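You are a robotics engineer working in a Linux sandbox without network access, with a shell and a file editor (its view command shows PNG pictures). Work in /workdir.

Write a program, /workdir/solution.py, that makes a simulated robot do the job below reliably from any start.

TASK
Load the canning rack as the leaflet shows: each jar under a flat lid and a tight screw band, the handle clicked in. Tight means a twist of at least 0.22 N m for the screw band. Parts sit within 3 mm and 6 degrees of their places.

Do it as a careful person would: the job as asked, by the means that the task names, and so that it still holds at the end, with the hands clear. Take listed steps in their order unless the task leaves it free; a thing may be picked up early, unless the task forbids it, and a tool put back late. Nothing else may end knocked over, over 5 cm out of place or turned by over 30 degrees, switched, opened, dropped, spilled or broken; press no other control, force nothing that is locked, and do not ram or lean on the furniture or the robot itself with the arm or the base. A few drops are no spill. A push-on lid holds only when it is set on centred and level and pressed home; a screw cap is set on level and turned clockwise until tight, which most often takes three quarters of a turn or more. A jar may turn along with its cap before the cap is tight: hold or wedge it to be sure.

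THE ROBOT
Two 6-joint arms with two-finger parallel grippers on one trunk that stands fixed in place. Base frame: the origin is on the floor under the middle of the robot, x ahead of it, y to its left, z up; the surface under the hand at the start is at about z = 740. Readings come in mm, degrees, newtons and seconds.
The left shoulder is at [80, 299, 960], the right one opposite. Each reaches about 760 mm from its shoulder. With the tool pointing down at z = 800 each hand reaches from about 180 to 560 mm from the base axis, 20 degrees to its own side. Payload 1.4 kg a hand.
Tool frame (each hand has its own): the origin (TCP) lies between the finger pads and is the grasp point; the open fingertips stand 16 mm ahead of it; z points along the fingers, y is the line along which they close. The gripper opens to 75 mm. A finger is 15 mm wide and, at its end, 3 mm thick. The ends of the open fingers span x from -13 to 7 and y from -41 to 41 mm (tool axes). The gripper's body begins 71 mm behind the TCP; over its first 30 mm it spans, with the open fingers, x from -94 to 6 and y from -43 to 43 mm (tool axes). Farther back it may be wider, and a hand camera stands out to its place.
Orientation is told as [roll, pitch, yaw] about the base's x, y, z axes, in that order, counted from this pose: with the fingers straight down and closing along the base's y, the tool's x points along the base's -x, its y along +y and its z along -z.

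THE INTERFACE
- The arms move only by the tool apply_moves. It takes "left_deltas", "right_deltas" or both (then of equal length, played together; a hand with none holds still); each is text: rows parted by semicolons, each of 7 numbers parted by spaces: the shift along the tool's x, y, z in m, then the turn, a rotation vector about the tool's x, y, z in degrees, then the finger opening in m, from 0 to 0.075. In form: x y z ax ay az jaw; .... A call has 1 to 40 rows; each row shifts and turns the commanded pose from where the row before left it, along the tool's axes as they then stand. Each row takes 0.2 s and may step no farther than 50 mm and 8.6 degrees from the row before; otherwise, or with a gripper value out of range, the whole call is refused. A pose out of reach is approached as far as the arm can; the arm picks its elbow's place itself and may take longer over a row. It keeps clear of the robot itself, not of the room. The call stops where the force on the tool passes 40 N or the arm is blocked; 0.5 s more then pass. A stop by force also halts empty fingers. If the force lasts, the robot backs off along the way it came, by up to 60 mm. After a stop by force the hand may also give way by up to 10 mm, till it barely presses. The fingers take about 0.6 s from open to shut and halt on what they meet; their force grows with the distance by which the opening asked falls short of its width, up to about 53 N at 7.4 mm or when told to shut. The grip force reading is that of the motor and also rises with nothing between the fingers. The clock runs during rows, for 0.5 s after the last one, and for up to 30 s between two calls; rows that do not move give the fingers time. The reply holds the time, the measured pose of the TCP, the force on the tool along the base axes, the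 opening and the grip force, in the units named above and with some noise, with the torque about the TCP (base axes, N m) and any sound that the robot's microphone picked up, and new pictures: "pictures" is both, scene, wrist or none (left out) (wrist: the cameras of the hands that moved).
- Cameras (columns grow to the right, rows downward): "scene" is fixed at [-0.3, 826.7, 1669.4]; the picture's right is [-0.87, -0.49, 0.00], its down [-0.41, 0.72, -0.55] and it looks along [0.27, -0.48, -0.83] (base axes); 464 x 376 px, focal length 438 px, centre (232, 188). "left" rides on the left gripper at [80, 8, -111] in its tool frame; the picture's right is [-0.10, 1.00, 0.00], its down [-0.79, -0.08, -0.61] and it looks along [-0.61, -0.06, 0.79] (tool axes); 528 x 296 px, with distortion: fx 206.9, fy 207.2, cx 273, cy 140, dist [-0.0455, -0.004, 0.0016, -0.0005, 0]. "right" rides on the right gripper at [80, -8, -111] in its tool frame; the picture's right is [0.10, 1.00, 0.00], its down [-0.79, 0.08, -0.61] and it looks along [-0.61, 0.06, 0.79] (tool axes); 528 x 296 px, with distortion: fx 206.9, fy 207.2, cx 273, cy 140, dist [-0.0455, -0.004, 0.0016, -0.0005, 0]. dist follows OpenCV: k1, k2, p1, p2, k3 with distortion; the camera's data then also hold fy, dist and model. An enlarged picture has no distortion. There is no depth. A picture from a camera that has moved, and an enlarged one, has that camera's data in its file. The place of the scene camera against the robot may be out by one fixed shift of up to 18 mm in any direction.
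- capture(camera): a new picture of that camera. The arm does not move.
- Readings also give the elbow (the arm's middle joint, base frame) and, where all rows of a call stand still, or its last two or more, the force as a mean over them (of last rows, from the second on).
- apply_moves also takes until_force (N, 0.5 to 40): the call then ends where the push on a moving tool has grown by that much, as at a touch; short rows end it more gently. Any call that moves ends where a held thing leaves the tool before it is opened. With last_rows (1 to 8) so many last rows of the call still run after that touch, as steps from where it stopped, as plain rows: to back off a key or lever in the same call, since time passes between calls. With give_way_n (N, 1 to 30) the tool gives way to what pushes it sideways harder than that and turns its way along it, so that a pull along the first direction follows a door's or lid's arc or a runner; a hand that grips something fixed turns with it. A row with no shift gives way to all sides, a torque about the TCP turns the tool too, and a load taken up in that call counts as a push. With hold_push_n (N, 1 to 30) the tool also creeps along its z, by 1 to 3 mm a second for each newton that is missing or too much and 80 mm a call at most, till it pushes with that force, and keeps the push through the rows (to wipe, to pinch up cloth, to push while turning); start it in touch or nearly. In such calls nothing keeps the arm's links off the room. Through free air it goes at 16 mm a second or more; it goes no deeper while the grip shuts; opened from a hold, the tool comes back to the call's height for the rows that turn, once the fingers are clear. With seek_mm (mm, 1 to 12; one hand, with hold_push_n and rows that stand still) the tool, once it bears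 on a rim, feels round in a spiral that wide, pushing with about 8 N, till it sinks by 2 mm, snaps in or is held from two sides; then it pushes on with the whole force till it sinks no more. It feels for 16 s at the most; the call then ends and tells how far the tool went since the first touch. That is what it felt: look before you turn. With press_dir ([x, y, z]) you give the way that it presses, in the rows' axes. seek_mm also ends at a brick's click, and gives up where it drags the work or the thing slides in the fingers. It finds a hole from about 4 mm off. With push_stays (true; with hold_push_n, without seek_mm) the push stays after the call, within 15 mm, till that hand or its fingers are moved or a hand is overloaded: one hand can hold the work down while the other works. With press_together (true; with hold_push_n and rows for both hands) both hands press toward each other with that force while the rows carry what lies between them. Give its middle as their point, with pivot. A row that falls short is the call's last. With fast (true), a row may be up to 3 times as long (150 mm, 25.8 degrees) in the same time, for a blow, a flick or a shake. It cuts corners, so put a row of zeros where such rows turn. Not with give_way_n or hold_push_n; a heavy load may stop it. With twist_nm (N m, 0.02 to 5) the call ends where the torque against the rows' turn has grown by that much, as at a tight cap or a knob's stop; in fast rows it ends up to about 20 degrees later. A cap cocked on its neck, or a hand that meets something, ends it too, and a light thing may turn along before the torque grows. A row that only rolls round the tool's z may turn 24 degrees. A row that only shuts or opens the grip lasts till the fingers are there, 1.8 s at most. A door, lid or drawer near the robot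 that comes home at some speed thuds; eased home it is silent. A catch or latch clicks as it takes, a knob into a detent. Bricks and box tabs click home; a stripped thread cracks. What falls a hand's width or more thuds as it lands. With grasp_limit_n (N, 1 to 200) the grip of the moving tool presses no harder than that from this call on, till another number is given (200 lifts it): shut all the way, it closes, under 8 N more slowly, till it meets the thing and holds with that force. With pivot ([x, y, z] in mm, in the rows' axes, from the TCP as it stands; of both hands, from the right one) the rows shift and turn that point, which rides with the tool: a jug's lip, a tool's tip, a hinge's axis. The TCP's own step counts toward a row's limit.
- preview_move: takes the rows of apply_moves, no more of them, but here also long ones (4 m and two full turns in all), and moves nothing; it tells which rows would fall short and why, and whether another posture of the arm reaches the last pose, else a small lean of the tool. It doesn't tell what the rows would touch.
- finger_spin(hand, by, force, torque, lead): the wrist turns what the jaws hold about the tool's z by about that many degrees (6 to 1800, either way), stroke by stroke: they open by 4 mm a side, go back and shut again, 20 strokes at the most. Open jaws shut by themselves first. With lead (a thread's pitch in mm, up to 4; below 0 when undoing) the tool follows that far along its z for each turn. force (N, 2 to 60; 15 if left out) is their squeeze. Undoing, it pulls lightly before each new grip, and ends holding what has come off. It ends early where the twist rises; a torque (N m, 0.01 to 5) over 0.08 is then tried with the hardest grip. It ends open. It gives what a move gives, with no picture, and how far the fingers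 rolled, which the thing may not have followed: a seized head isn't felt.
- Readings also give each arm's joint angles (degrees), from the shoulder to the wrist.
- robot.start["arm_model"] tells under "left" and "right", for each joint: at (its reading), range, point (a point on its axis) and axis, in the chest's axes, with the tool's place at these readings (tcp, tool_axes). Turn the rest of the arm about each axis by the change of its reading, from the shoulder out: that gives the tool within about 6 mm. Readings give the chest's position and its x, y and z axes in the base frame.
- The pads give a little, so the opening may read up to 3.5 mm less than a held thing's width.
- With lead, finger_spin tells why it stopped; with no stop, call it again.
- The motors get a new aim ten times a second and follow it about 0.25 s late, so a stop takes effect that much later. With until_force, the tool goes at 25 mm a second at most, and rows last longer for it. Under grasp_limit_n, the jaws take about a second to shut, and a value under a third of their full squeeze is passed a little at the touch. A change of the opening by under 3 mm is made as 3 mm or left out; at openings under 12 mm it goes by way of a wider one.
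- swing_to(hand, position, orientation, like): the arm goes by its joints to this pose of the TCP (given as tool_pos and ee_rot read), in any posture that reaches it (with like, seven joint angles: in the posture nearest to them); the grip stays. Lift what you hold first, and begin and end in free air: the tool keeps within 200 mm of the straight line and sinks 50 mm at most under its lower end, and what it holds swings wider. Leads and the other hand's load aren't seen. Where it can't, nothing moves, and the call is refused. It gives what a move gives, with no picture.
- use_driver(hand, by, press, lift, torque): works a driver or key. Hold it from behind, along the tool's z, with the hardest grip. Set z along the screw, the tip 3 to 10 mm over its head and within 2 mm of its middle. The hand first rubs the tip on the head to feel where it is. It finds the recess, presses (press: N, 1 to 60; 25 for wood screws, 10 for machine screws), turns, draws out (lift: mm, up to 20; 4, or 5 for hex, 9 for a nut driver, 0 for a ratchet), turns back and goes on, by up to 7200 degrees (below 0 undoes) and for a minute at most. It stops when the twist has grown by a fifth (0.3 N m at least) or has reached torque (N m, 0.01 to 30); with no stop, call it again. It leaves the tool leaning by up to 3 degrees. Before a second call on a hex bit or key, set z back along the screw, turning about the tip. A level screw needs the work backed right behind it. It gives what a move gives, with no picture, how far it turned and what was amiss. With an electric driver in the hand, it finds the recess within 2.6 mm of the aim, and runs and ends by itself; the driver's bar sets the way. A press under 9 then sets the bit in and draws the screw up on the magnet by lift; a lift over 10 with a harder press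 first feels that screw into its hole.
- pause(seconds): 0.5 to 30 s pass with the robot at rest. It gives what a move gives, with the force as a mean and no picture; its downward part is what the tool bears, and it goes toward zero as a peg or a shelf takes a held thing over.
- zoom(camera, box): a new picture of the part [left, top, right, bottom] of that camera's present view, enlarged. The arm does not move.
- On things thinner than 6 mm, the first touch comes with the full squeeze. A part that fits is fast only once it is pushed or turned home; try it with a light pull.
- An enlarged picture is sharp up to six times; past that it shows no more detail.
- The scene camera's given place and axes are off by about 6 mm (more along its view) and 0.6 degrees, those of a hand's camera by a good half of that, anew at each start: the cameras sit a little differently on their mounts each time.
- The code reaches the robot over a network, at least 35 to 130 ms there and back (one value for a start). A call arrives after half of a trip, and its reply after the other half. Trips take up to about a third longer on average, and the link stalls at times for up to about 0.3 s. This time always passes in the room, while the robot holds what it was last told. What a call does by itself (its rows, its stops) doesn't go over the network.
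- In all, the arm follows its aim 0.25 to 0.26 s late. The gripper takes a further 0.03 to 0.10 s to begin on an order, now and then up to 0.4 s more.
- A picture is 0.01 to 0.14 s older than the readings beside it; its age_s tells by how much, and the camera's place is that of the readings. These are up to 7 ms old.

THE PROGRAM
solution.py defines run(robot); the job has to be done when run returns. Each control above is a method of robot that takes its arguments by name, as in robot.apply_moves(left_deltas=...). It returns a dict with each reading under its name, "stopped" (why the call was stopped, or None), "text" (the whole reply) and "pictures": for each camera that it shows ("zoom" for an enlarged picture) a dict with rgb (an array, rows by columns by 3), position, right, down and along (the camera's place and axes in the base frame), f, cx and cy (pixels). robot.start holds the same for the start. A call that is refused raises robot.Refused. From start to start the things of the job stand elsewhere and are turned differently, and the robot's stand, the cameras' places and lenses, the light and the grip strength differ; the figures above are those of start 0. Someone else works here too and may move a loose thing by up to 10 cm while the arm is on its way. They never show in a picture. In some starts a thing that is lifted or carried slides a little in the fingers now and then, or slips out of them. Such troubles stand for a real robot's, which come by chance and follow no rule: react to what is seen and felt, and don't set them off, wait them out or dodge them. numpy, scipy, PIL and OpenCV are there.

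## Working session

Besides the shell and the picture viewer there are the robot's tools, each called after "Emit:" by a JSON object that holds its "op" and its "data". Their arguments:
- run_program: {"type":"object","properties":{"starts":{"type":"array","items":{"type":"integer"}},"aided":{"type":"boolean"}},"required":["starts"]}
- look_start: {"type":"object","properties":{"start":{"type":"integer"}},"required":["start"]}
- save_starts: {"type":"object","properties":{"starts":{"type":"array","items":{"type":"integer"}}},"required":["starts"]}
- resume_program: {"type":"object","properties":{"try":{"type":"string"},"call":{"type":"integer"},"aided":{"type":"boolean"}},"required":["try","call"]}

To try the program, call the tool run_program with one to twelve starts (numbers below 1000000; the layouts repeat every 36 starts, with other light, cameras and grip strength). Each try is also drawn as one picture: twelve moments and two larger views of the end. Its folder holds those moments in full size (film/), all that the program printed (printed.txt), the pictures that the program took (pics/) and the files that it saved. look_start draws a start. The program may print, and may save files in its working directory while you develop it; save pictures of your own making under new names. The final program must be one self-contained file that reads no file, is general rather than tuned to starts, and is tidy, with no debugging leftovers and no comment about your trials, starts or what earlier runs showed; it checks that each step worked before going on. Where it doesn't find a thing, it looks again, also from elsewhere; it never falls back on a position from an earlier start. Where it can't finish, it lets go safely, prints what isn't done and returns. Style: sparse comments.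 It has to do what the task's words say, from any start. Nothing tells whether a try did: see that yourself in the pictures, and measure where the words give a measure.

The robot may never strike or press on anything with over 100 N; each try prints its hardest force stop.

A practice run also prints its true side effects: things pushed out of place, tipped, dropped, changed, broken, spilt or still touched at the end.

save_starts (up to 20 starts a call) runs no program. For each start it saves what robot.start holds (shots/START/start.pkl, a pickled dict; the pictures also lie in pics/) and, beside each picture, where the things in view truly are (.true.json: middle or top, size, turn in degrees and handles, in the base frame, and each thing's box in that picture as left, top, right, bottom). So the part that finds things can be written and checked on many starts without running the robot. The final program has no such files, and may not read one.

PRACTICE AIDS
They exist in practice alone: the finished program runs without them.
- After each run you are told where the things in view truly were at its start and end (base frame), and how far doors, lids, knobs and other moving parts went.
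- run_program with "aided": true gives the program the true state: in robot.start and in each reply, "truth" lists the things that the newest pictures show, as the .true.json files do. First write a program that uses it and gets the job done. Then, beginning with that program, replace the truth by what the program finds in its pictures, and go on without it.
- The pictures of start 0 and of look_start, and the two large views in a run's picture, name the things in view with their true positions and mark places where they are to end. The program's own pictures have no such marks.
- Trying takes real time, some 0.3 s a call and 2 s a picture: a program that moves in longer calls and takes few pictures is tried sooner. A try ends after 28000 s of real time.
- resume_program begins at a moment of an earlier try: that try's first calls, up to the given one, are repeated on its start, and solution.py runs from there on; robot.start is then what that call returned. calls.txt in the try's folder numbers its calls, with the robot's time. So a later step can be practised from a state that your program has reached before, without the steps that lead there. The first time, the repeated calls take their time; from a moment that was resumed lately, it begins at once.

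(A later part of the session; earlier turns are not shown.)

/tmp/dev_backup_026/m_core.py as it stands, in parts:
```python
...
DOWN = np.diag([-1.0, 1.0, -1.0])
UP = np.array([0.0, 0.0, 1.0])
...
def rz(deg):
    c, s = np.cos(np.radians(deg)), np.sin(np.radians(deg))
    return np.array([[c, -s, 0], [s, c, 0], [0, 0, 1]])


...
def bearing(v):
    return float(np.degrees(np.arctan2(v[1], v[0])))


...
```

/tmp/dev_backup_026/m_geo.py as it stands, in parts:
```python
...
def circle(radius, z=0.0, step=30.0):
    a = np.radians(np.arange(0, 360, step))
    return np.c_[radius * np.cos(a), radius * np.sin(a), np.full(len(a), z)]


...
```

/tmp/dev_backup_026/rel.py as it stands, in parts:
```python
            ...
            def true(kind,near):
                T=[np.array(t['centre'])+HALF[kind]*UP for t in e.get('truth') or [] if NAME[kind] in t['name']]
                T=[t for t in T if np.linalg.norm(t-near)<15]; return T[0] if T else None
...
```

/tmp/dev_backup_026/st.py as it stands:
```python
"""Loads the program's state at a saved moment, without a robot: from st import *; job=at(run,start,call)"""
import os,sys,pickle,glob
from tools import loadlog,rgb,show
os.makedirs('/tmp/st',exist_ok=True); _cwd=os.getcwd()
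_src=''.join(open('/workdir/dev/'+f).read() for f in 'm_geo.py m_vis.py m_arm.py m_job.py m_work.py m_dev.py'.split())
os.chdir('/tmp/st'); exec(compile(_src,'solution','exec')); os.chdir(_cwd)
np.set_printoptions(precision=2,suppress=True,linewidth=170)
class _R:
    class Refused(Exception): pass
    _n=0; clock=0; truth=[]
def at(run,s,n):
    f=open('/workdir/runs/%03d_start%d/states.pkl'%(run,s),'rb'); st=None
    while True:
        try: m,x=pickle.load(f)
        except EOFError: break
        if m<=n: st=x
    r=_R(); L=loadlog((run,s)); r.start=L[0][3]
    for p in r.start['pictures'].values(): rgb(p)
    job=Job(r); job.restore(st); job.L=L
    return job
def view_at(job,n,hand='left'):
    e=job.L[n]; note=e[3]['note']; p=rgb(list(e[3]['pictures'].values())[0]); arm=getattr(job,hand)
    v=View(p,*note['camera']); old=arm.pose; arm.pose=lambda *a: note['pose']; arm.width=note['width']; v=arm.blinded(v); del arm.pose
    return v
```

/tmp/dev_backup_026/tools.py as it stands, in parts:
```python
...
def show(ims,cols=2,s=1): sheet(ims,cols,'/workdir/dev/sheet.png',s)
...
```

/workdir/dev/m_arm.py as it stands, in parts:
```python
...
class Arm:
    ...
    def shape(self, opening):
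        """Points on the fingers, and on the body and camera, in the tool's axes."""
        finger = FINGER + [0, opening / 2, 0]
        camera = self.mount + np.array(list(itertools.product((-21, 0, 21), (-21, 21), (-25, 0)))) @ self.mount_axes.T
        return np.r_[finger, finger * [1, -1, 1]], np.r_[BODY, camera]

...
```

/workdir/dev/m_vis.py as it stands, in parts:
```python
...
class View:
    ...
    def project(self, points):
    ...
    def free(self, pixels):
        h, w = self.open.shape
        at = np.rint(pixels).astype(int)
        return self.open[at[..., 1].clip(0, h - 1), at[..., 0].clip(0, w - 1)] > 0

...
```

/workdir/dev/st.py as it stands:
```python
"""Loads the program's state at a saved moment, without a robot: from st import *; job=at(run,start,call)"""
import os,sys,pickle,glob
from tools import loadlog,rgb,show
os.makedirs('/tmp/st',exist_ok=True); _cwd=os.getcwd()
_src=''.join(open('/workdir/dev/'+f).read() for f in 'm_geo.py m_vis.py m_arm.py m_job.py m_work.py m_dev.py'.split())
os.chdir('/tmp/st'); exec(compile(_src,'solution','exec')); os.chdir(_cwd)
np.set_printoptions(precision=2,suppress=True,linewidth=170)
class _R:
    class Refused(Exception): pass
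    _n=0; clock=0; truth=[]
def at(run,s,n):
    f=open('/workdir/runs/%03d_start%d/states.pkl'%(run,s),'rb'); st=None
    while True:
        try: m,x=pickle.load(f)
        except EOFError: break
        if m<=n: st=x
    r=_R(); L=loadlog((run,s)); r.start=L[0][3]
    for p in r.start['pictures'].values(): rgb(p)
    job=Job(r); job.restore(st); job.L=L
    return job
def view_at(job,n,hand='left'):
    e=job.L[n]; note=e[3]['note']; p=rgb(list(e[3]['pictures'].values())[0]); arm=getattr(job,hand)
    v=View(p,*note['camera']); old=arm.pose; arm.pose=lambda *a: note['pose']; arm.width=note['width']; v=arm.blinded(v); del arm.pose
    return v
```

```bash
cd /workdir/dev; python3 - <<'E'
from st import *
import re
for run,s in [(35,70),(34,34),(34,35),(34,66),(34,74),(34,62),(34,52),(35,102),(35,90),(35,40)]:
    notes=open(f'../runs/{run:03d}_start{s}/notes.txt').read().splitlines()
    job=None; out=[]
    for i,l in enumerate(notes):
        m=re.match(r'(\d+) \d+s land \[(.*?)\] \[(.*?)\] (\S+)',l)
        if m and float(m[4])<-5:
            n=int(m[1]); job=job or at(run,s,n)
            P=lambda n:(np.array(job.L[n][3]['left_tool_pos']),Rotation.from_euler('xyz',job.L[n][3]['left_ee_rot'],degrees=True).as_matrix()@DOWN)
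            p0,a0=P(n-1); tip=a0.T@(-146*UP); yaw=bearing(a0[:,1])-90
            d=[((P(k)[0]+P(k)[1]@tip-p0-a0@tip)@rz(yaw)).round(0) for k in (n,n+1)]
            print(run,s,n,m[3],'wiggle',d[0],'down',d[1],'OFF' if 'TROUBLE' in notes[i+2] else 'in')
E
```

```text
35 70 867 -9.6 0.4 -1.1 wiggle [-21.   1. -16.] down [-18.   0. -20.] OFF
35 70 930 -9.4 1.2 -0.9 wiggle [-22.   1. -16.] down [-19.   0. -21.] OFF
35 70 963 -4.6 0.1 -0.8 wiggle [-28.   1. -17.] down [-24.   0. -21.] OFF
35 70 986 -1.9 -0.6 -3.4 wiggle [-28.   1. -18.] down [-26.   1. -19.] OFF
35 70 1010 1.4 -0.5 -1.5 wiggle [-14.   1. -14.] down [-12.   1. -18.] in
34 34 1124 -6.4 -0.1 1.1 wiggle [-28.   2. -15.] down [-26.   1. -23.] OFF
34 34 1161 -5.2 0.5 -7.1 wiggle [-28.   1. -18.] down [-21.   1. -19.] OFF
34 34 1198 -5.1 0.4 -5.7 wiggle [-28.   0. -18.] down [-22.   2. -20.] OFF
34 34 1218 -2.4 -0.4 -4.1 wiggle [-30.   2. -22.] down [-24.   1. -23.] OFF
34 34 1259 3.0 -0.6 -5.6 wiggle [ -2.   1. -12.] down [ -0.   1. -18.] in
34 35 1151 -1.8 0.1 -5.0 wiggle [-11.   1. -16.] down [ -9.   1. -17.] in
34 66 938 -2.2 1.0 -4.0 wiggle [-16.   2. -18.] down [ -8.   2. -18.] in
34 74 985 -3.9 1.5 -2.5 wiggle [-14.  -1. -18.] down [ -7.  -1. -16.] in
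34 62 844 -3.7 0.0 1.1 wiggle [-16.  -0. -19.] down [ -9.  -0. -20.] in
34 52 974 -2.3 0.5 -2.4 wiggle [-17.  -1. -21.] down [ -9.  -1. -19.] in
35 102 1051 -3.3 0.6 -0.0 wiggle [-20.   0. -21.] down [ -7.   0. -20.] in
35 90 908 -1.4 1.3 -3.7 wiggle [-14.  -1. -19.] down [-10.  -2. -18.] in
35 40 890 -3.0 1.5 -2.0 wiggle [ -3.  -0. -11.] down [ -2.   1. -19.] in
```

Emit:
{"op": "save_starts", "data": {"starts": [32,33,34,35,70]}}

```text
shots/32: start.pkl, pics/000_scene.true.json, pics/000_right.true.json, pics/000_left.true.json
shots/33: start.pkl, pics/000_scene.true.json, pics/000_right.true.json, pics/000_left.true.json
shots/34: start.pkl, pics/000_scene.true.json, pics/000_right.true.json, pics/000_left.true.json
shots/35: start.pkl, pics/000_scene.true.json, pics/000_right.true.json, pics/000_left.true.json
shots/70: start.pkl, pics/000_scene.true.json, pics/000_right.true.json, pics/000_left.true.json
```

```bash
cd /workdir; python3 - <<'E'
import json,glob,pickle
for s in list(range(36))+[70]:
    seen=None
    for f in glob.glob(f'shots/{s}/pics/*.true.json'):
        d=json.load(open(f)); d=d if isinstance(d,list) else d.get('things',d.get('truth',[]))
        for t in d:
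            if 'handle' in t['name']: seen=t
    if seen: print(s,{k:v for k,v in seen.items() if k in('centre','tilt','yaw','top')},end='; ')
print(); print(seen)
for f in glob.glob('runs/02[67]_start*/log.pkl'):
    f=open(f,'rb'); out=None
    while out is None:
        try: n,name,kw,d=pickle.load(f)
        except EOFError: break
        for t in d.get('truth') or []:
            if 'handle' in t['name']: out=t
    if out: print(f.name.split('/')[1],out['centre'],out['tilt'],end='; ')
E
```

```text
None
```

```bash
cd /workdir; python3 - <<'E'
import json
d=json.load(open('shots/34/pics/000_scene.true.json')); print(str(d)[:300]); 
E
grep -l "rack handle" -r runs/*/printed.txt runs/*/*.txt 2>/dev/null | head -3; cd dev; python3 - <<'E'
from st import *
import glob
for run,s in [(35,70),(34,34),(35,89),(35,102),(34,66),(34,62)]:
    notes=open(f'../runs/{run:03d}_start{s}/notes.txt').read().splitlines()
    i=[i for i,l in enumerate(notes) if 'locate handle' in l][0]; print(run,s,[l.split('s ',1)[1] for l in notes[i:i+5] if 'travel' not in l])
E
```

```text
{'time_s': 0.0, 'things': [{'name': 'canning rack', 'centre': [421.0, 159.0, 759.0], 'size': [246.0, 246.0, 38.0], 'yaw': -90.0, 'tilt': 0, 'foot_top_z': [740.0, 778.0], 'box': [191, 156, 242, 212]}, {'name': 'filled jelly jar', 'centre': [310.0, 544.0, 787.0], 'size': [56.0, 56.0, 74.0], 'yaw': 66.
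35 70 ['locate handle [567.5 360.1 913.2] 0.87', 'pick left handle [568.8 360.2 912.1] (19.15 6.60 25)', 'at [0.9 -1.1 3.1] 56.09', 'width 25.90']
34 34 ['locate handle [566.9 359.4 913.2] 0.83', 'pick left handle [568.2 359.5 912.1] (20.00 6.66 30)', 'at [0.3 -1.0 -1.5] 68.48', 'width 25.90']
35 89 ['locate handle [515.6 509.3 911.9] 0.82', 'pick left handle [516.1 509.4 911.4] (15.00 24.69 25)', 'at [-0.55 0.21 0.34] 66.84', 'width 25.90']
35 102 ['locate handle [626.7 373.8 912.2] 0.78', 'pick left handle [627.7 373.9 911.6] (28.00 7.34 38)', 'at [0.7 -0.1 2.1] 66.20', 'width 26.20']
34 66 ['locate handle [626.8 372.8 912.0] 0.81', 'pick left handle [627.6 372.8 911.5] (28.00 7.32 38)', 'at [-1.1 -0.1 -4.2] 67.82', 'width 26.30']
34 62 ['locate handle [607.6 346.8 911.6] 0.77', 'pick left handle [607.9 346.8 911.3] (20.59 4.85 30)', 'at [0.57 0.53 0.72] 66.43', 'width 26.00']
```

```bash
cd /workdir/dev; grep -E "scan.*handle" ../runs/035_start70/notes.txt | cut -d' ' -f1 | tr '\n' ' '; python3 - <<'E'
from st import *
ims=[]
for run,s,top in [(35,70,[568.0,360.1,912.5])]:
    job=at(run,s,830)
    for n,e in enumerate(job.L):
        note=e[3].get('note')
        if note and e[3]['pictures'] and 'left' in (e[2].get('camera'),) and (e[1]=='capture' or n==807):
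            v=view_at(job,n); top=np.array(top); px=v.project(top-np.outer([0,35,80,120,162],UP))
            if v.free(px[2:]).all() or n==807:
                im=cv2.resize(v.rgb,None,fx=4,fy=4,interpolation=cv2.INTER_CUBIC)
                for p in px: cv2.circle(im,tuple(np.rint(p*4+1.5).astype(int)),3,(255,0,0),-1)
                c=(px[2]*4).astype(int); im=cv2.copyMakeBorder(im,300,300,300,300,0)[c[1]:c[1]+600,c[0]:c[0]+600].copy()
                cv2.putText(im,str(n),(4,26),0,.9,(0,255,255),2); 
                if im.shape[:2]==(600,600): ims.append(im)
show(ims[:6],3,0.75)
E
```

```text
61 64 67 
```

View /workdir/dev/sheet.png

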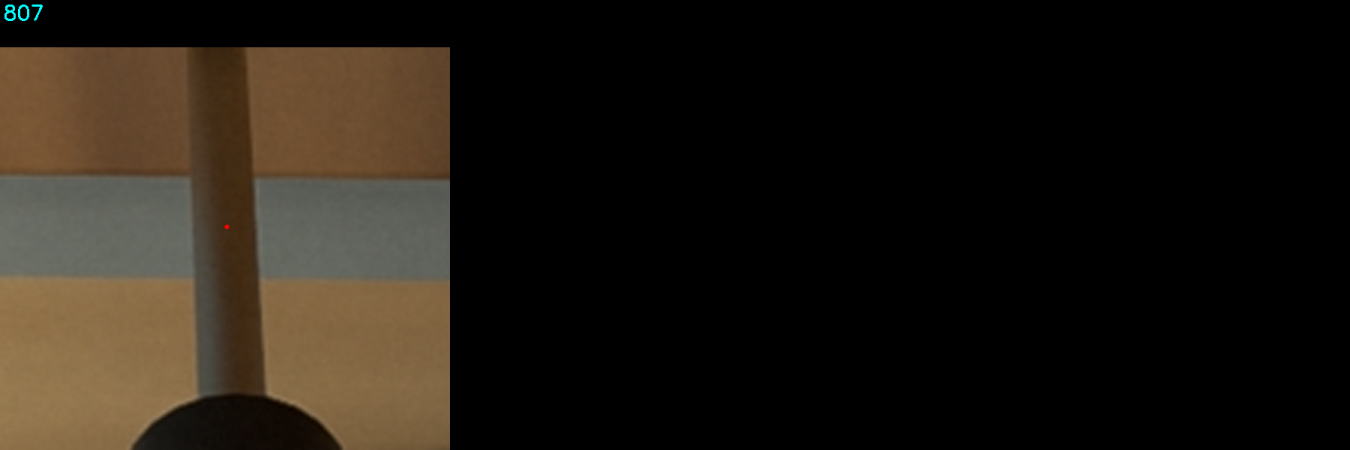

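```bash
cd /workdir/dev; python3 - <<'E'
from st import *
ims=[]
job=at(35,70,830); top=np.array([568.0,360.1,912.5])
for n,e in enumerate(job.L[:300]):
    note=e[3].get('note')
    if note and e[3]['pictures'] and e[2].get('camera')=='left' and e[1]=='capture':
        v=view_at(job,n); px=v.project(top-np.outer([0,35,80,120,162],UP))
        if v.free(px[2:]).sum()>=1:
            im=cv2.resize(v.rgb,None,fx=3,fy=3,interpolation=cv2.INTER_CUBIC)
            for p in px: cv2.circle(im,tuple(np.rint(p*3+1).astype(int)),2,(255,0,0),-1)
            c=np.clip((px[2]*3).astype(int),0,[1583,887]); im=cv2.copyMakeBorder(im,250,250,250,250,0)[c[1]:c[1]+500,c[0]:c[0]+500].copy()
            cv2.putText(im,str(n),(4,26),0,.9,(0,255,255),2); ims.append(im)
print(len(ims)); show(ims[:6],3,0.9)
E
```

```text
0Traceback (most recent call last):
  File "<stdin>", line 13, in <module>
  File "/workdir/dev/tools.py", line 24, in show
    def show(ims,cols=2,s=1): sheet(ims,cols,'/workdir/dev/sheet.png',s)
                              ~~~~~^^^^^^^^^^^^^^^^^^^^^^^^^^^^^^^^^^^^^
  File "/workdir/dev/sheet.py", line 4, in sheet
    h=max(i.shape[0] for i in ims); w=max(i.shape[1] for i in ims)
ValueError: max() iterable argument is empty
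```

View /workdir/dev/sheet.png

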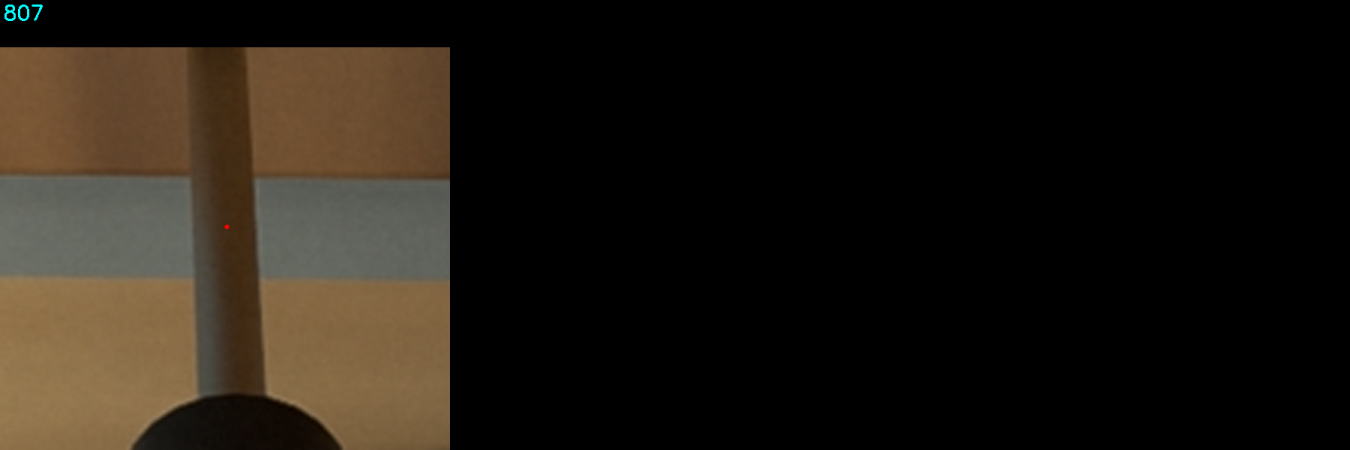

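```bash
cd /workdir/dev; wc -l m_*.py; cat m_arm.py
```

```text
   325 m_arm.py
    38 m_cal.py
   416 m_core.py
    65 m_dev.py
   136 m_geo.py
   283 m_job.py
   435 m_vis.py
   825 m_work.py
  2523 total
# ---------------------------------------------------------------- the arms

class Failed(Exception):
    """A step did not work."""


FINGER_EDGE = np.array([[-26.7, 37.5, -11], [-6.4, 37.5, 15], [5, 37.5, 15.5], [6, 40, 15], [6, 42.7, 0], [6, 44.8, -12]])
# Outer points of a finger, y counted from its pad; and of the gripper's body and wrist
FINGER = np.array([[6, 3, 15.5], [-6, 3, 15.5], [6, 5, 0], [-18, 4, 0], [6, 9, -16], [-33, 6, -18],
                   [6, 16, -36], [-50, 10, -38], [6, 22, -58], [-25, 22, -58], [-70, 14, -60]])
BODY = np.array([[x, y, -71] for x in (6, -27, -60, -94) for y in (-45, -15, 15, 45)]
                + [[x, y, -130] for x in (-9, -79) for y in (-35, 35)])
STAND_CORNER = np.array([176.0, 470.0, 858.0])


class Arm:
    """One arm: a model of where it truly is, and moves that allow for its soft, sticky joints."""

    STIFFNESS = np.radians([80.0, 80, 80, 10, 10, 10])
    # degrees by which a joint trails its command: unloaded, and per N m as it sinks and as it lifts
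    FRICTION = np.array([[0.3, 0.25, 0.3, 0.6, 0.5, 0.45], [0, 0.075, 0.09, 0.3, 0.3, 0], [0, 0.135, 0.15, 0.35, 0.3, 0]])
    BREAKAWAY = np.array([0.15, 0.4, 0.3, 0.05, 0.22, 0.2])
    PLAY = np.array([0.25, 0.8, 0.8, 0.07, 0.05, 0.05])
    # joint offsets, flex, play, shift of the tool, turn of the camera, shift and lean of the whole
    PRIOR = np.r_[np.zeros(6), -0.04, -0.05, -0.05, -0.58, -0.66, -0.2, -0.125, 0, 0, 0, -0.02, -0.05, np.zeros(11)]
    SPREAD = np.r_[1, 1.5, 1.5, 3, 3, 3, 0.01, 0.04, 0.04, 0.2, 0.2, 0.01, 0.035, 0.01, 0.01, 0.02, 0.02, 0.03,
                   1, 1, 1, 0.35, 0.35, 0.35, 20, 20, 20, 0.5, 0.7]

    def __init__(self, robot, hand):
        self.robot, self.hand, self.side = robot, hand, SIDE[hand]
        self.base = np.array([60.0, 300.0 * self.side, 960.0])
        self.model = self.PRIOR.copy()
        self.load, self.held, self.snapped = 0.0, np.zeros((0, 3)), False
        self.take(robot.start)
        self.command, self.jaw = self.read, min(self.width, 75.0)
        picture = robot.start["pictures"][hand]
        self.mount = self.read[1].T @ (np.array(picture["position"]) - self.read[0])
        self.mount_axes = self.read[1].T @ np.array([picture[k] for k in ("right", "down", "along")]).T
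        self.lens = View(picture, self.mount, self.mount_axes)

    def take(self, reply):
        self.reply = reply
        angles = Rotation.from_euler("xyz", reply[self.hand + "_ee_rot"], degrees=True)
        self.read = np.array(reply[self.hand + "_tool_pos"], float), angles.as_matrix() @ DOWN
        self.q, self.width = inverse(self.side, *self.read), reply[self.hand + "_grip_width"]
        self.snapped |= any(sound in reply.get("text", "") for sound in ("snap", "click"))

    def lead(self):
        return inverse(self.side, *self.command) - self.q

    def state(self):
        """The joints' readings and the motors' torques."""
        return self.q, weight_torques(self.side, self.q) + self.STIFFNESS * self.lead()

    def slack(self, torques, model):
        """By how much the joints truly stand off their readings."""
        return model[:6] + model[6:12] * torques + model[12:18] * np.tanh(torques / self.PLAY)

    def pose(self, state=None, model=None):
        q, torques = state or self.state()
        m = self.model if model is None else model
        p, axes = forward(self.side, q + self.slack(torques, m))
        lean = rx(m[27]) @ ry(m[28])
        return self.base + m[24:27] + lean @ (p + axes @ m[18:21] - self.base), lean @ axes

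    def point(self, offset):
        p, axes = self.pose()
        return p + axes @ offset

    def camera(self, state=None, model=None):
        m = self.model if model is None else model
        p, axes = self.pose(state, m)
        # the mount is known against the fingertips, so the camera's own turn goes about them
        turn, tips = rot(m[21:24]), np.array([0, 0, 12.0])
        return p + axes @ (tips + turn @ (self.mount - tips)), axes @ turn @ self.mount_axes

    def joints(self, p, axes):
        """The true joint angles that give the tool this pose."""
        m = self.model
        lean = (rx(m[27]) @ ry(m[28])).T
        return inverse(self.side, self.base + lean @ (p - axes @ m[18:21] - self.base - m[24:27]), lean @ axes)

    def reaches(self, p, axes, margin=3.0):
        """Whether the joints allow a pose, and the hand keeps clear of the robot there."""
        q = self.joints(p, axes) - self.model[:6]
        within = (q > Q_LOW + margin).all() and (q < Q_HIGH - margin).all() and 35 + 2.5 * margin < q[2] < 153 - 2.5 * margin
        nearest = 172 + margin + np.clip(185 * axes[:, 2] @ polar(1, self.heading(p)), -25, 100)
        return bool(within and self.distance(p) > nearest and (p[0] > 350 or self.stand_gap([forward(self.side, q)]) > margin))

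    def stand_gap(self, poses):
        """The least distance between the hand, in any of these poses, and the robot's stand."""
        local = np.concatenate(self.shape(68.0))
        points = np.array([p + local @ axes.T for p, axes in poses])
        return (points * [1, self.side, 1] - STAND_CORNER).max(-1).min()

    def sees(self, p, axes, target):
        """Whether the camera has a clear view past the robot's stand."""
        edge = target - [28, 0, 0]
        sight = p + axes @ self.mount - edge
        crossing = edge + sight * (STAND_CORNER[2] - edge[2]) / sight[2]
        return (crossing * [1, self.side, 1] - STAND_CORNER)[:2].max() > -8

    def heading(self, p):
        return bearing(p - self.base)

    def distance(self, p):
        return float(flat(p[:2] - self.base[:2]))

    def drawn_in(self, p, axes, limit=1000.0):
        """The position, moved toward or away from the arm's base till it is in reach."""
        radius, heading = min(self.distance(p), limit), self.heading(p)
        radii = sorted(radius + np.arange(-300, 150, 5.0), key=lambda r: abs(r - radius))
        places = (at_height(self.base, p[2]) + polar(r, heading) for r in radii if r > 100)
        return next((place for place in places if self.reaches(place, axes)), p)

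    def shape(self, opening):
        """Points on the fingers, and on the body and camera, in the tool's axes."""
        finger = FINGER + [0, opening / 2, 0]
        camera = self.mount + np.array(list(itertools.product((-21, 0, 21), (-21, 21), (-25, 0)))) @ self.mount_axes.T
        return np.r_[finger, finger * [1, -1, 1]], np.r_[BODY, camera]

    def picture(self, box=None):
        if box is None:
            return self.robot.capture(camera=self.hand)["pictures"][self.hand]
        return self.robot.zoom(camera=self.hand, box=[int(v) for v in box])["pictures"]["zoom"]

    def look(self, *clouds):
        """A view without the hand's own parts; enlarged round some points if there are any."""
        box = None
        if clouds:
            pixels = self.lens.placed(*self.camera()).project(np.concatenate(clouds))
            size = np.array(self.lens.rgb.shape[1::-1])
            low, high = np.clip(pixels.min(0), 0, size - 30), np.clip(pixels.max(0), 30, size)
            box = [*low, *np.maximum(high, low + 30)]
        return self.blinded(View(self.picture(box), *self.camera()))

    def blinded(self, view):
        p, axes = self.pose()
        pad = np.array([[6, -1, 17], [-8, -1, 17], [-72, -1, -62], [6, -1, -20]])
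        finger = np.r_[pad, FINGER + [0.5, 1.5, 0.5]] + [0, self.width / 2, 0]
        parts = [finger[finger[:, 2] > -17], finger[finger[:, 2] < -15]]
        parts += [part * [1, -1, 1] for part in parts] + [np.r_[BODY, [[6, 66, -55], [6, -66, -55]]]]
        return view.without(*(p + part @ axes.T for part in parts))

    def find_fingers(self):
        """Measures where the camera sits against the open fingers."""
        view = View(self.picture([175, 85, 375, 175]), self.mount, self.mount_axes)
        points, tangents = along_line(FINGER_EDGE, 6)
        edges = np.r_[points, points * [1, -1, 1]], np.r_[tangents, tangents * [-1, 1, -1]]
        shifts = lattice(1.2, 12, 12, 12)
        shift = shifts[contrast(view, edges, shifts, np.eye(3), [-1, 0, 0], 0.6).argmax()]
        shift, _, share = fit_edges(view, edges, shift, np.eye(3), [5, 5, 5, 0.01, 0.01], (1, 0, 0))
        if share > 0.7:
            self.mount = self.mount - shift
        return share > 0.7

    def sighting(self, view, rack, ids, pixels):
        """Holes seen, weighted so that no view counts for more than the arm's model can be trusted."""
        holes = rack_holes(rack)[ids]
        nudged = [view.placed(view.p + v[:3], rot(v[3:]) @ view.axes).project(holes) - view.project(holes)
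                  for v in np.diag([0.4, 0.4, 0.4, 0.08, 0.08, 0.08])]
        slopes = np.reshape(nudged, (6, -1))
        noise = 0.25 + 0.15 * view.scale(holes.mean(0))
        weights = np.linalg.inv(np.linalg.cholesky(slopes.T @ slopes + noise ** 2 * np.eye(2 * len(ids))))
        return view, self.state(), ids, pixels, weights

    def calibrate(self, sightings, rack, rack_known):
        """Fits the model, and the rack's pose unless it is known, to holes seen from several postures."""
        q = inverse(self.side, self.base + [330, 0, -100], DOWN)
        nominal = q, weight_torques(self.side, q)

        def misfit(x):
            model = self.PRIOR + x[:-3] * self.SPREAD
            holes = rack_holes(rack + x[-3:])
            out = [weights @ (view.placed(*self.camera(state, model)).project(holes[ids]) - pixels).ravel()
                   for view, state, ids, pixels, weights in sightings]
            anchor = x[-3:] / 0.3 if rack_known else (self.pose(nominal, model)[0] - forward(self.side, q)[0]) / 6
            return np.r_[np.concatenate(out), x[:-3], anchor]

        fit = least_squares(misfit, np.r_[(self.model - self.PRIOR) / self.SPREAD, 0, 0, 0], method="lm")
        self.model = self.PRIOR + fit.x[:-3] * self.SPREAD
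        return rack + fit.x[-3:], np.sqrt(np.mean(fit.fun ** 2))

    def send(self, aims, wait=3):
        """Plays joint aims as rows of tool steps, then stands still for some rows."""
        p, axes = self.command
        rows = []
        for aim in aims:
            goal, goal_axes = forward(self.side, np.clip(aim, Q_LOW + 0.3, Q_HIGH - 0.3))
            turn = rotvec(axes.T @ goal_axes)
            n = int(max(np.linalg.norm(goal - p) / 49, np.linalg.norm(turn) / 8.5)) + 1
            shift = (goal - p) / n
            for _ in range(n):
                p = p + shift
                rows.append((np.r_[axes.T @ shift / 1000, turn / n], p, axes @ rot(turn / n)))
                axes = rows[-1][2]
        rows += [(np.zeros(6), p, axes)] * wait
        for k in range(0, len(rows), 40):
            part = rows[k:k + 40]
            text = ";".join(" ".join(f"{v:.6f}" for v in (*r[0], self.jaw / 1000)) for r in part)
            reply = self.robot.apply_moves(**{self.hand + "_deltas": text}, pictures="none")
            self.take(reply)
            self.command = part[-1][1:]
            if reply["stopped"] or "out of reach" in reply["text"]:
                self.resync()
                if reply["stopped"] or k + 40 < len(rows):
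                    raise Failed(f"the {self.hand} arm stopped: {reply['stopped'] or 'out of reach'}")

    def anchor(self):
        """Sets the commanded pose outright, as rows near the arm's limits can shift it unannounced."""
        p, axes = self.command
        angles = Rotation.from_matrix(axes @ DOWN).as_euler("xyz", degrees=True)
        try:
            self.take(self.robot.swing_to(hand=self.hand, position=p.tolist(), orientation=angles.tolist(),
                                          like=self.reply[self.hand + "_joint angles"]))
        except self.robot.Refused:
            pass

    def resync(self):
        """Commands the pose that the arm has, after a move that was cut short."""
        self.command = forward(self.side, self.q + self.sag(self.q))
        self.anchor()

    def sag(self, q, force=(0, 0, 0), moment=(0, 0, 0)):
        return wrench_torques(self.side, q, self.load * UP + force, moment) / self.STIFFNESS

    def push(self, force):
        """A downward push, cut to what the arm can give without taking itself to be blocked."""
        give = forward(self.side, self.q + wrench_torques(self.side, self.q, -UP) / self.STIFFNESS)[0] - self.read[0]
        return -min(force, 68 / np.linalg.norm(give)) * UP

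    def drag(self, q, way):
        weight = weight_torques(self.side, q)
        return way * (self.FRICTION[0] + np.abs(weight) * np.where(way * weight > 0, self.FRICTION[2], self.FRICTION[1]))

    def follow(self, poses, wait=3, force=(0, 0, 0), moment=(0, 0, 0)):
        """Goes through true poses while pushing and twisting as told."""
        last = self.q + self.slack(self.state()[1], self.model)
        way, aims = np.clip((self.lead() - self.sag(self.q)) / self.drag(self.q, 1), -1, 1), []
        for p, axes in poses:
            true = self.joints(p, axes)
            q = true - self.model[:6]
            way = np.clip(way + (true - last) / 0.15, -1, 1)
            lead = self.drag(q, way) + self.sag(q, force, moment)
            aims.append(true - self.slack(weight_torques(self.side, q) + self.STIFFNESS * lead, self.model) + lead)
            last = true
        self.send(aims, wait)

    def line(self, start, end, step=30.0, turn=7.0):
        """Poses from start to end, on a way that curves round the arm's base."""
        ends = []
        for p, axes in (start, end):
            angles = Rotation.from_matrix(rz(-self.heading(p)) @ axes @ DOWN).as_euler("ZYX", degrees=True)
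            ends.append(np.r_[self.distance(p), self.heading(p), p[2], angles])
        change = ends[1] - ends[0]
        n = int(max(np.linalg.norm(end[0] - start[0]) / step, np.linalg.norm(change[3:] + [change[1], 0, 0]) / turn)) + 1
        return [(at_height(self.base, z) + polar(r, heading), rz(heading + yaw) @ ry(pitch) @ rx(roll) @ DOWN)
                for r, heading, z, yaw, pitch, roll in np.linspace(*ends, n + 1)[1:]]

    def move(self, p, axes=None, step=30.0, wait=3, force=(0, 0, 0)):
        here = self.pose()
        self.follow(self.line(here, (p, here[1] if axes is None else axes), step), wait, force)

    def rise(self, height, step=15.0, wait=0):
        p, axes = self.pose()
        self.move(self.drawn_in(p + height * UP, axes), step=step, wait=wait)

    def slopes(self, offset):
        """How far a point that rides with the tool goes for a degree of each joint."""
        origins, axes = chain(self.side, self.q)[:2]
        return np.radians(np.cross(axes, self.read[0] + self.read[1] @ offset - origins)).T

    def trim(self, target, offset, within, level, tries=5):
        """Nudges a riding point to the target with short pulses, which beat the joints' sticking."""
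        extra = np.zeros((2, 6))
        for count in range(tries + 1):
            slopes, step, error = self.slopes(offset), np.zeros(6), target - self.point(offset)
            step[[1, 3, 4]] = np.clip(np.linalg.solve(slopes[:, [1, 3, 4]], error), -2.5, 2.5)
            sizes = np.abs(step) * np.linalg.norm(slopes, axis=0)
            if flat(sizes[3:5]) < within and sizes[1] < level or count == tries:
                return count < tries
            step[sizes < [0, level, 0, 0.55 * within, 0.55 * within, 0]] = 0
            way, start, sag = np.sign(step), self.q, self.sag(self.q)
            sense = (way > 0).astype(int), np.arange(6)
            pulse = self.drag(start, way) + way * (self.BREAKAWAY + extra[sense]) + step / [1, 1, 1, 0.72, 0.65, 1]
            self.send([start + sag + pulse] * 2 + [start + sag + 0.8 * step], 0)
            extra[sense] = np.clip(extra[sense] + 0.6 * way * (step - self.q + start), -0.4, 0.8)

    def settle(self, target, offset, axes, within=1.0, level=2.5, step=12.0):
        """Takes a point that rides with the tool to the target, as closely as asked."""
        for _ in range(2):
            self.move(target - axes @ offset, axes, step, 2)
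            if np.linalg.norm(target - self.point(offset)) < 8:
                break
        return self.trim(target, offset, within, level)

    def arc(self, offset):
        """The way of a riding point, for each millimetre of height, when the shoulder alone turns."""
        slope = self.slopes(offset)[:, 1]
        return slope / slope[2]

    def lower(self, offset, z, press):
        """Sinks by the shoulder alone, so that the other joints stay stuck where they were trimmed."""
        step = np.zeros(6)
        step[1] = max(self.point(offset)[2] - z, 1.0) / -self.slopes(offset)[2, 1]
        start = self.q + self.drag(self.q, np.sign(step))
        self.send([start + t * step + self.sag(self.q, -t * press * UP) for t in (0.4, 0.7, 1.0)], 1)

    def land(self, target, offset, axes, height, within, press):
        """Sets a riding point down on the target from some height; gives how far off it has come to rest."""
        self.move(target + height * UP - axes @ offset, axes, 15.0, 2)
        self.trim(target + height * self.arc(offset), offset, within, 0.45 * height, 6)
        self.lower(offset, target[2] - 1, press)
        return self.point(offset) - target

    def wiggle(self, swing, press):
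        """Stirs with the wrist while pressing down."""
        start = self.q + self.sag(self.q, -press * UP) + [0, 1, 0, 0, 0, 0]
        self.send([start + swing * np.array([0, 0, 0, a, b, 0]) for a, b in ((1, 0), (0, 1), (-1, 0), (0, -1), (0, 0))], 0)

    def grip(self, opening):
        self.jaw = opening
        self.send([], 1)
```

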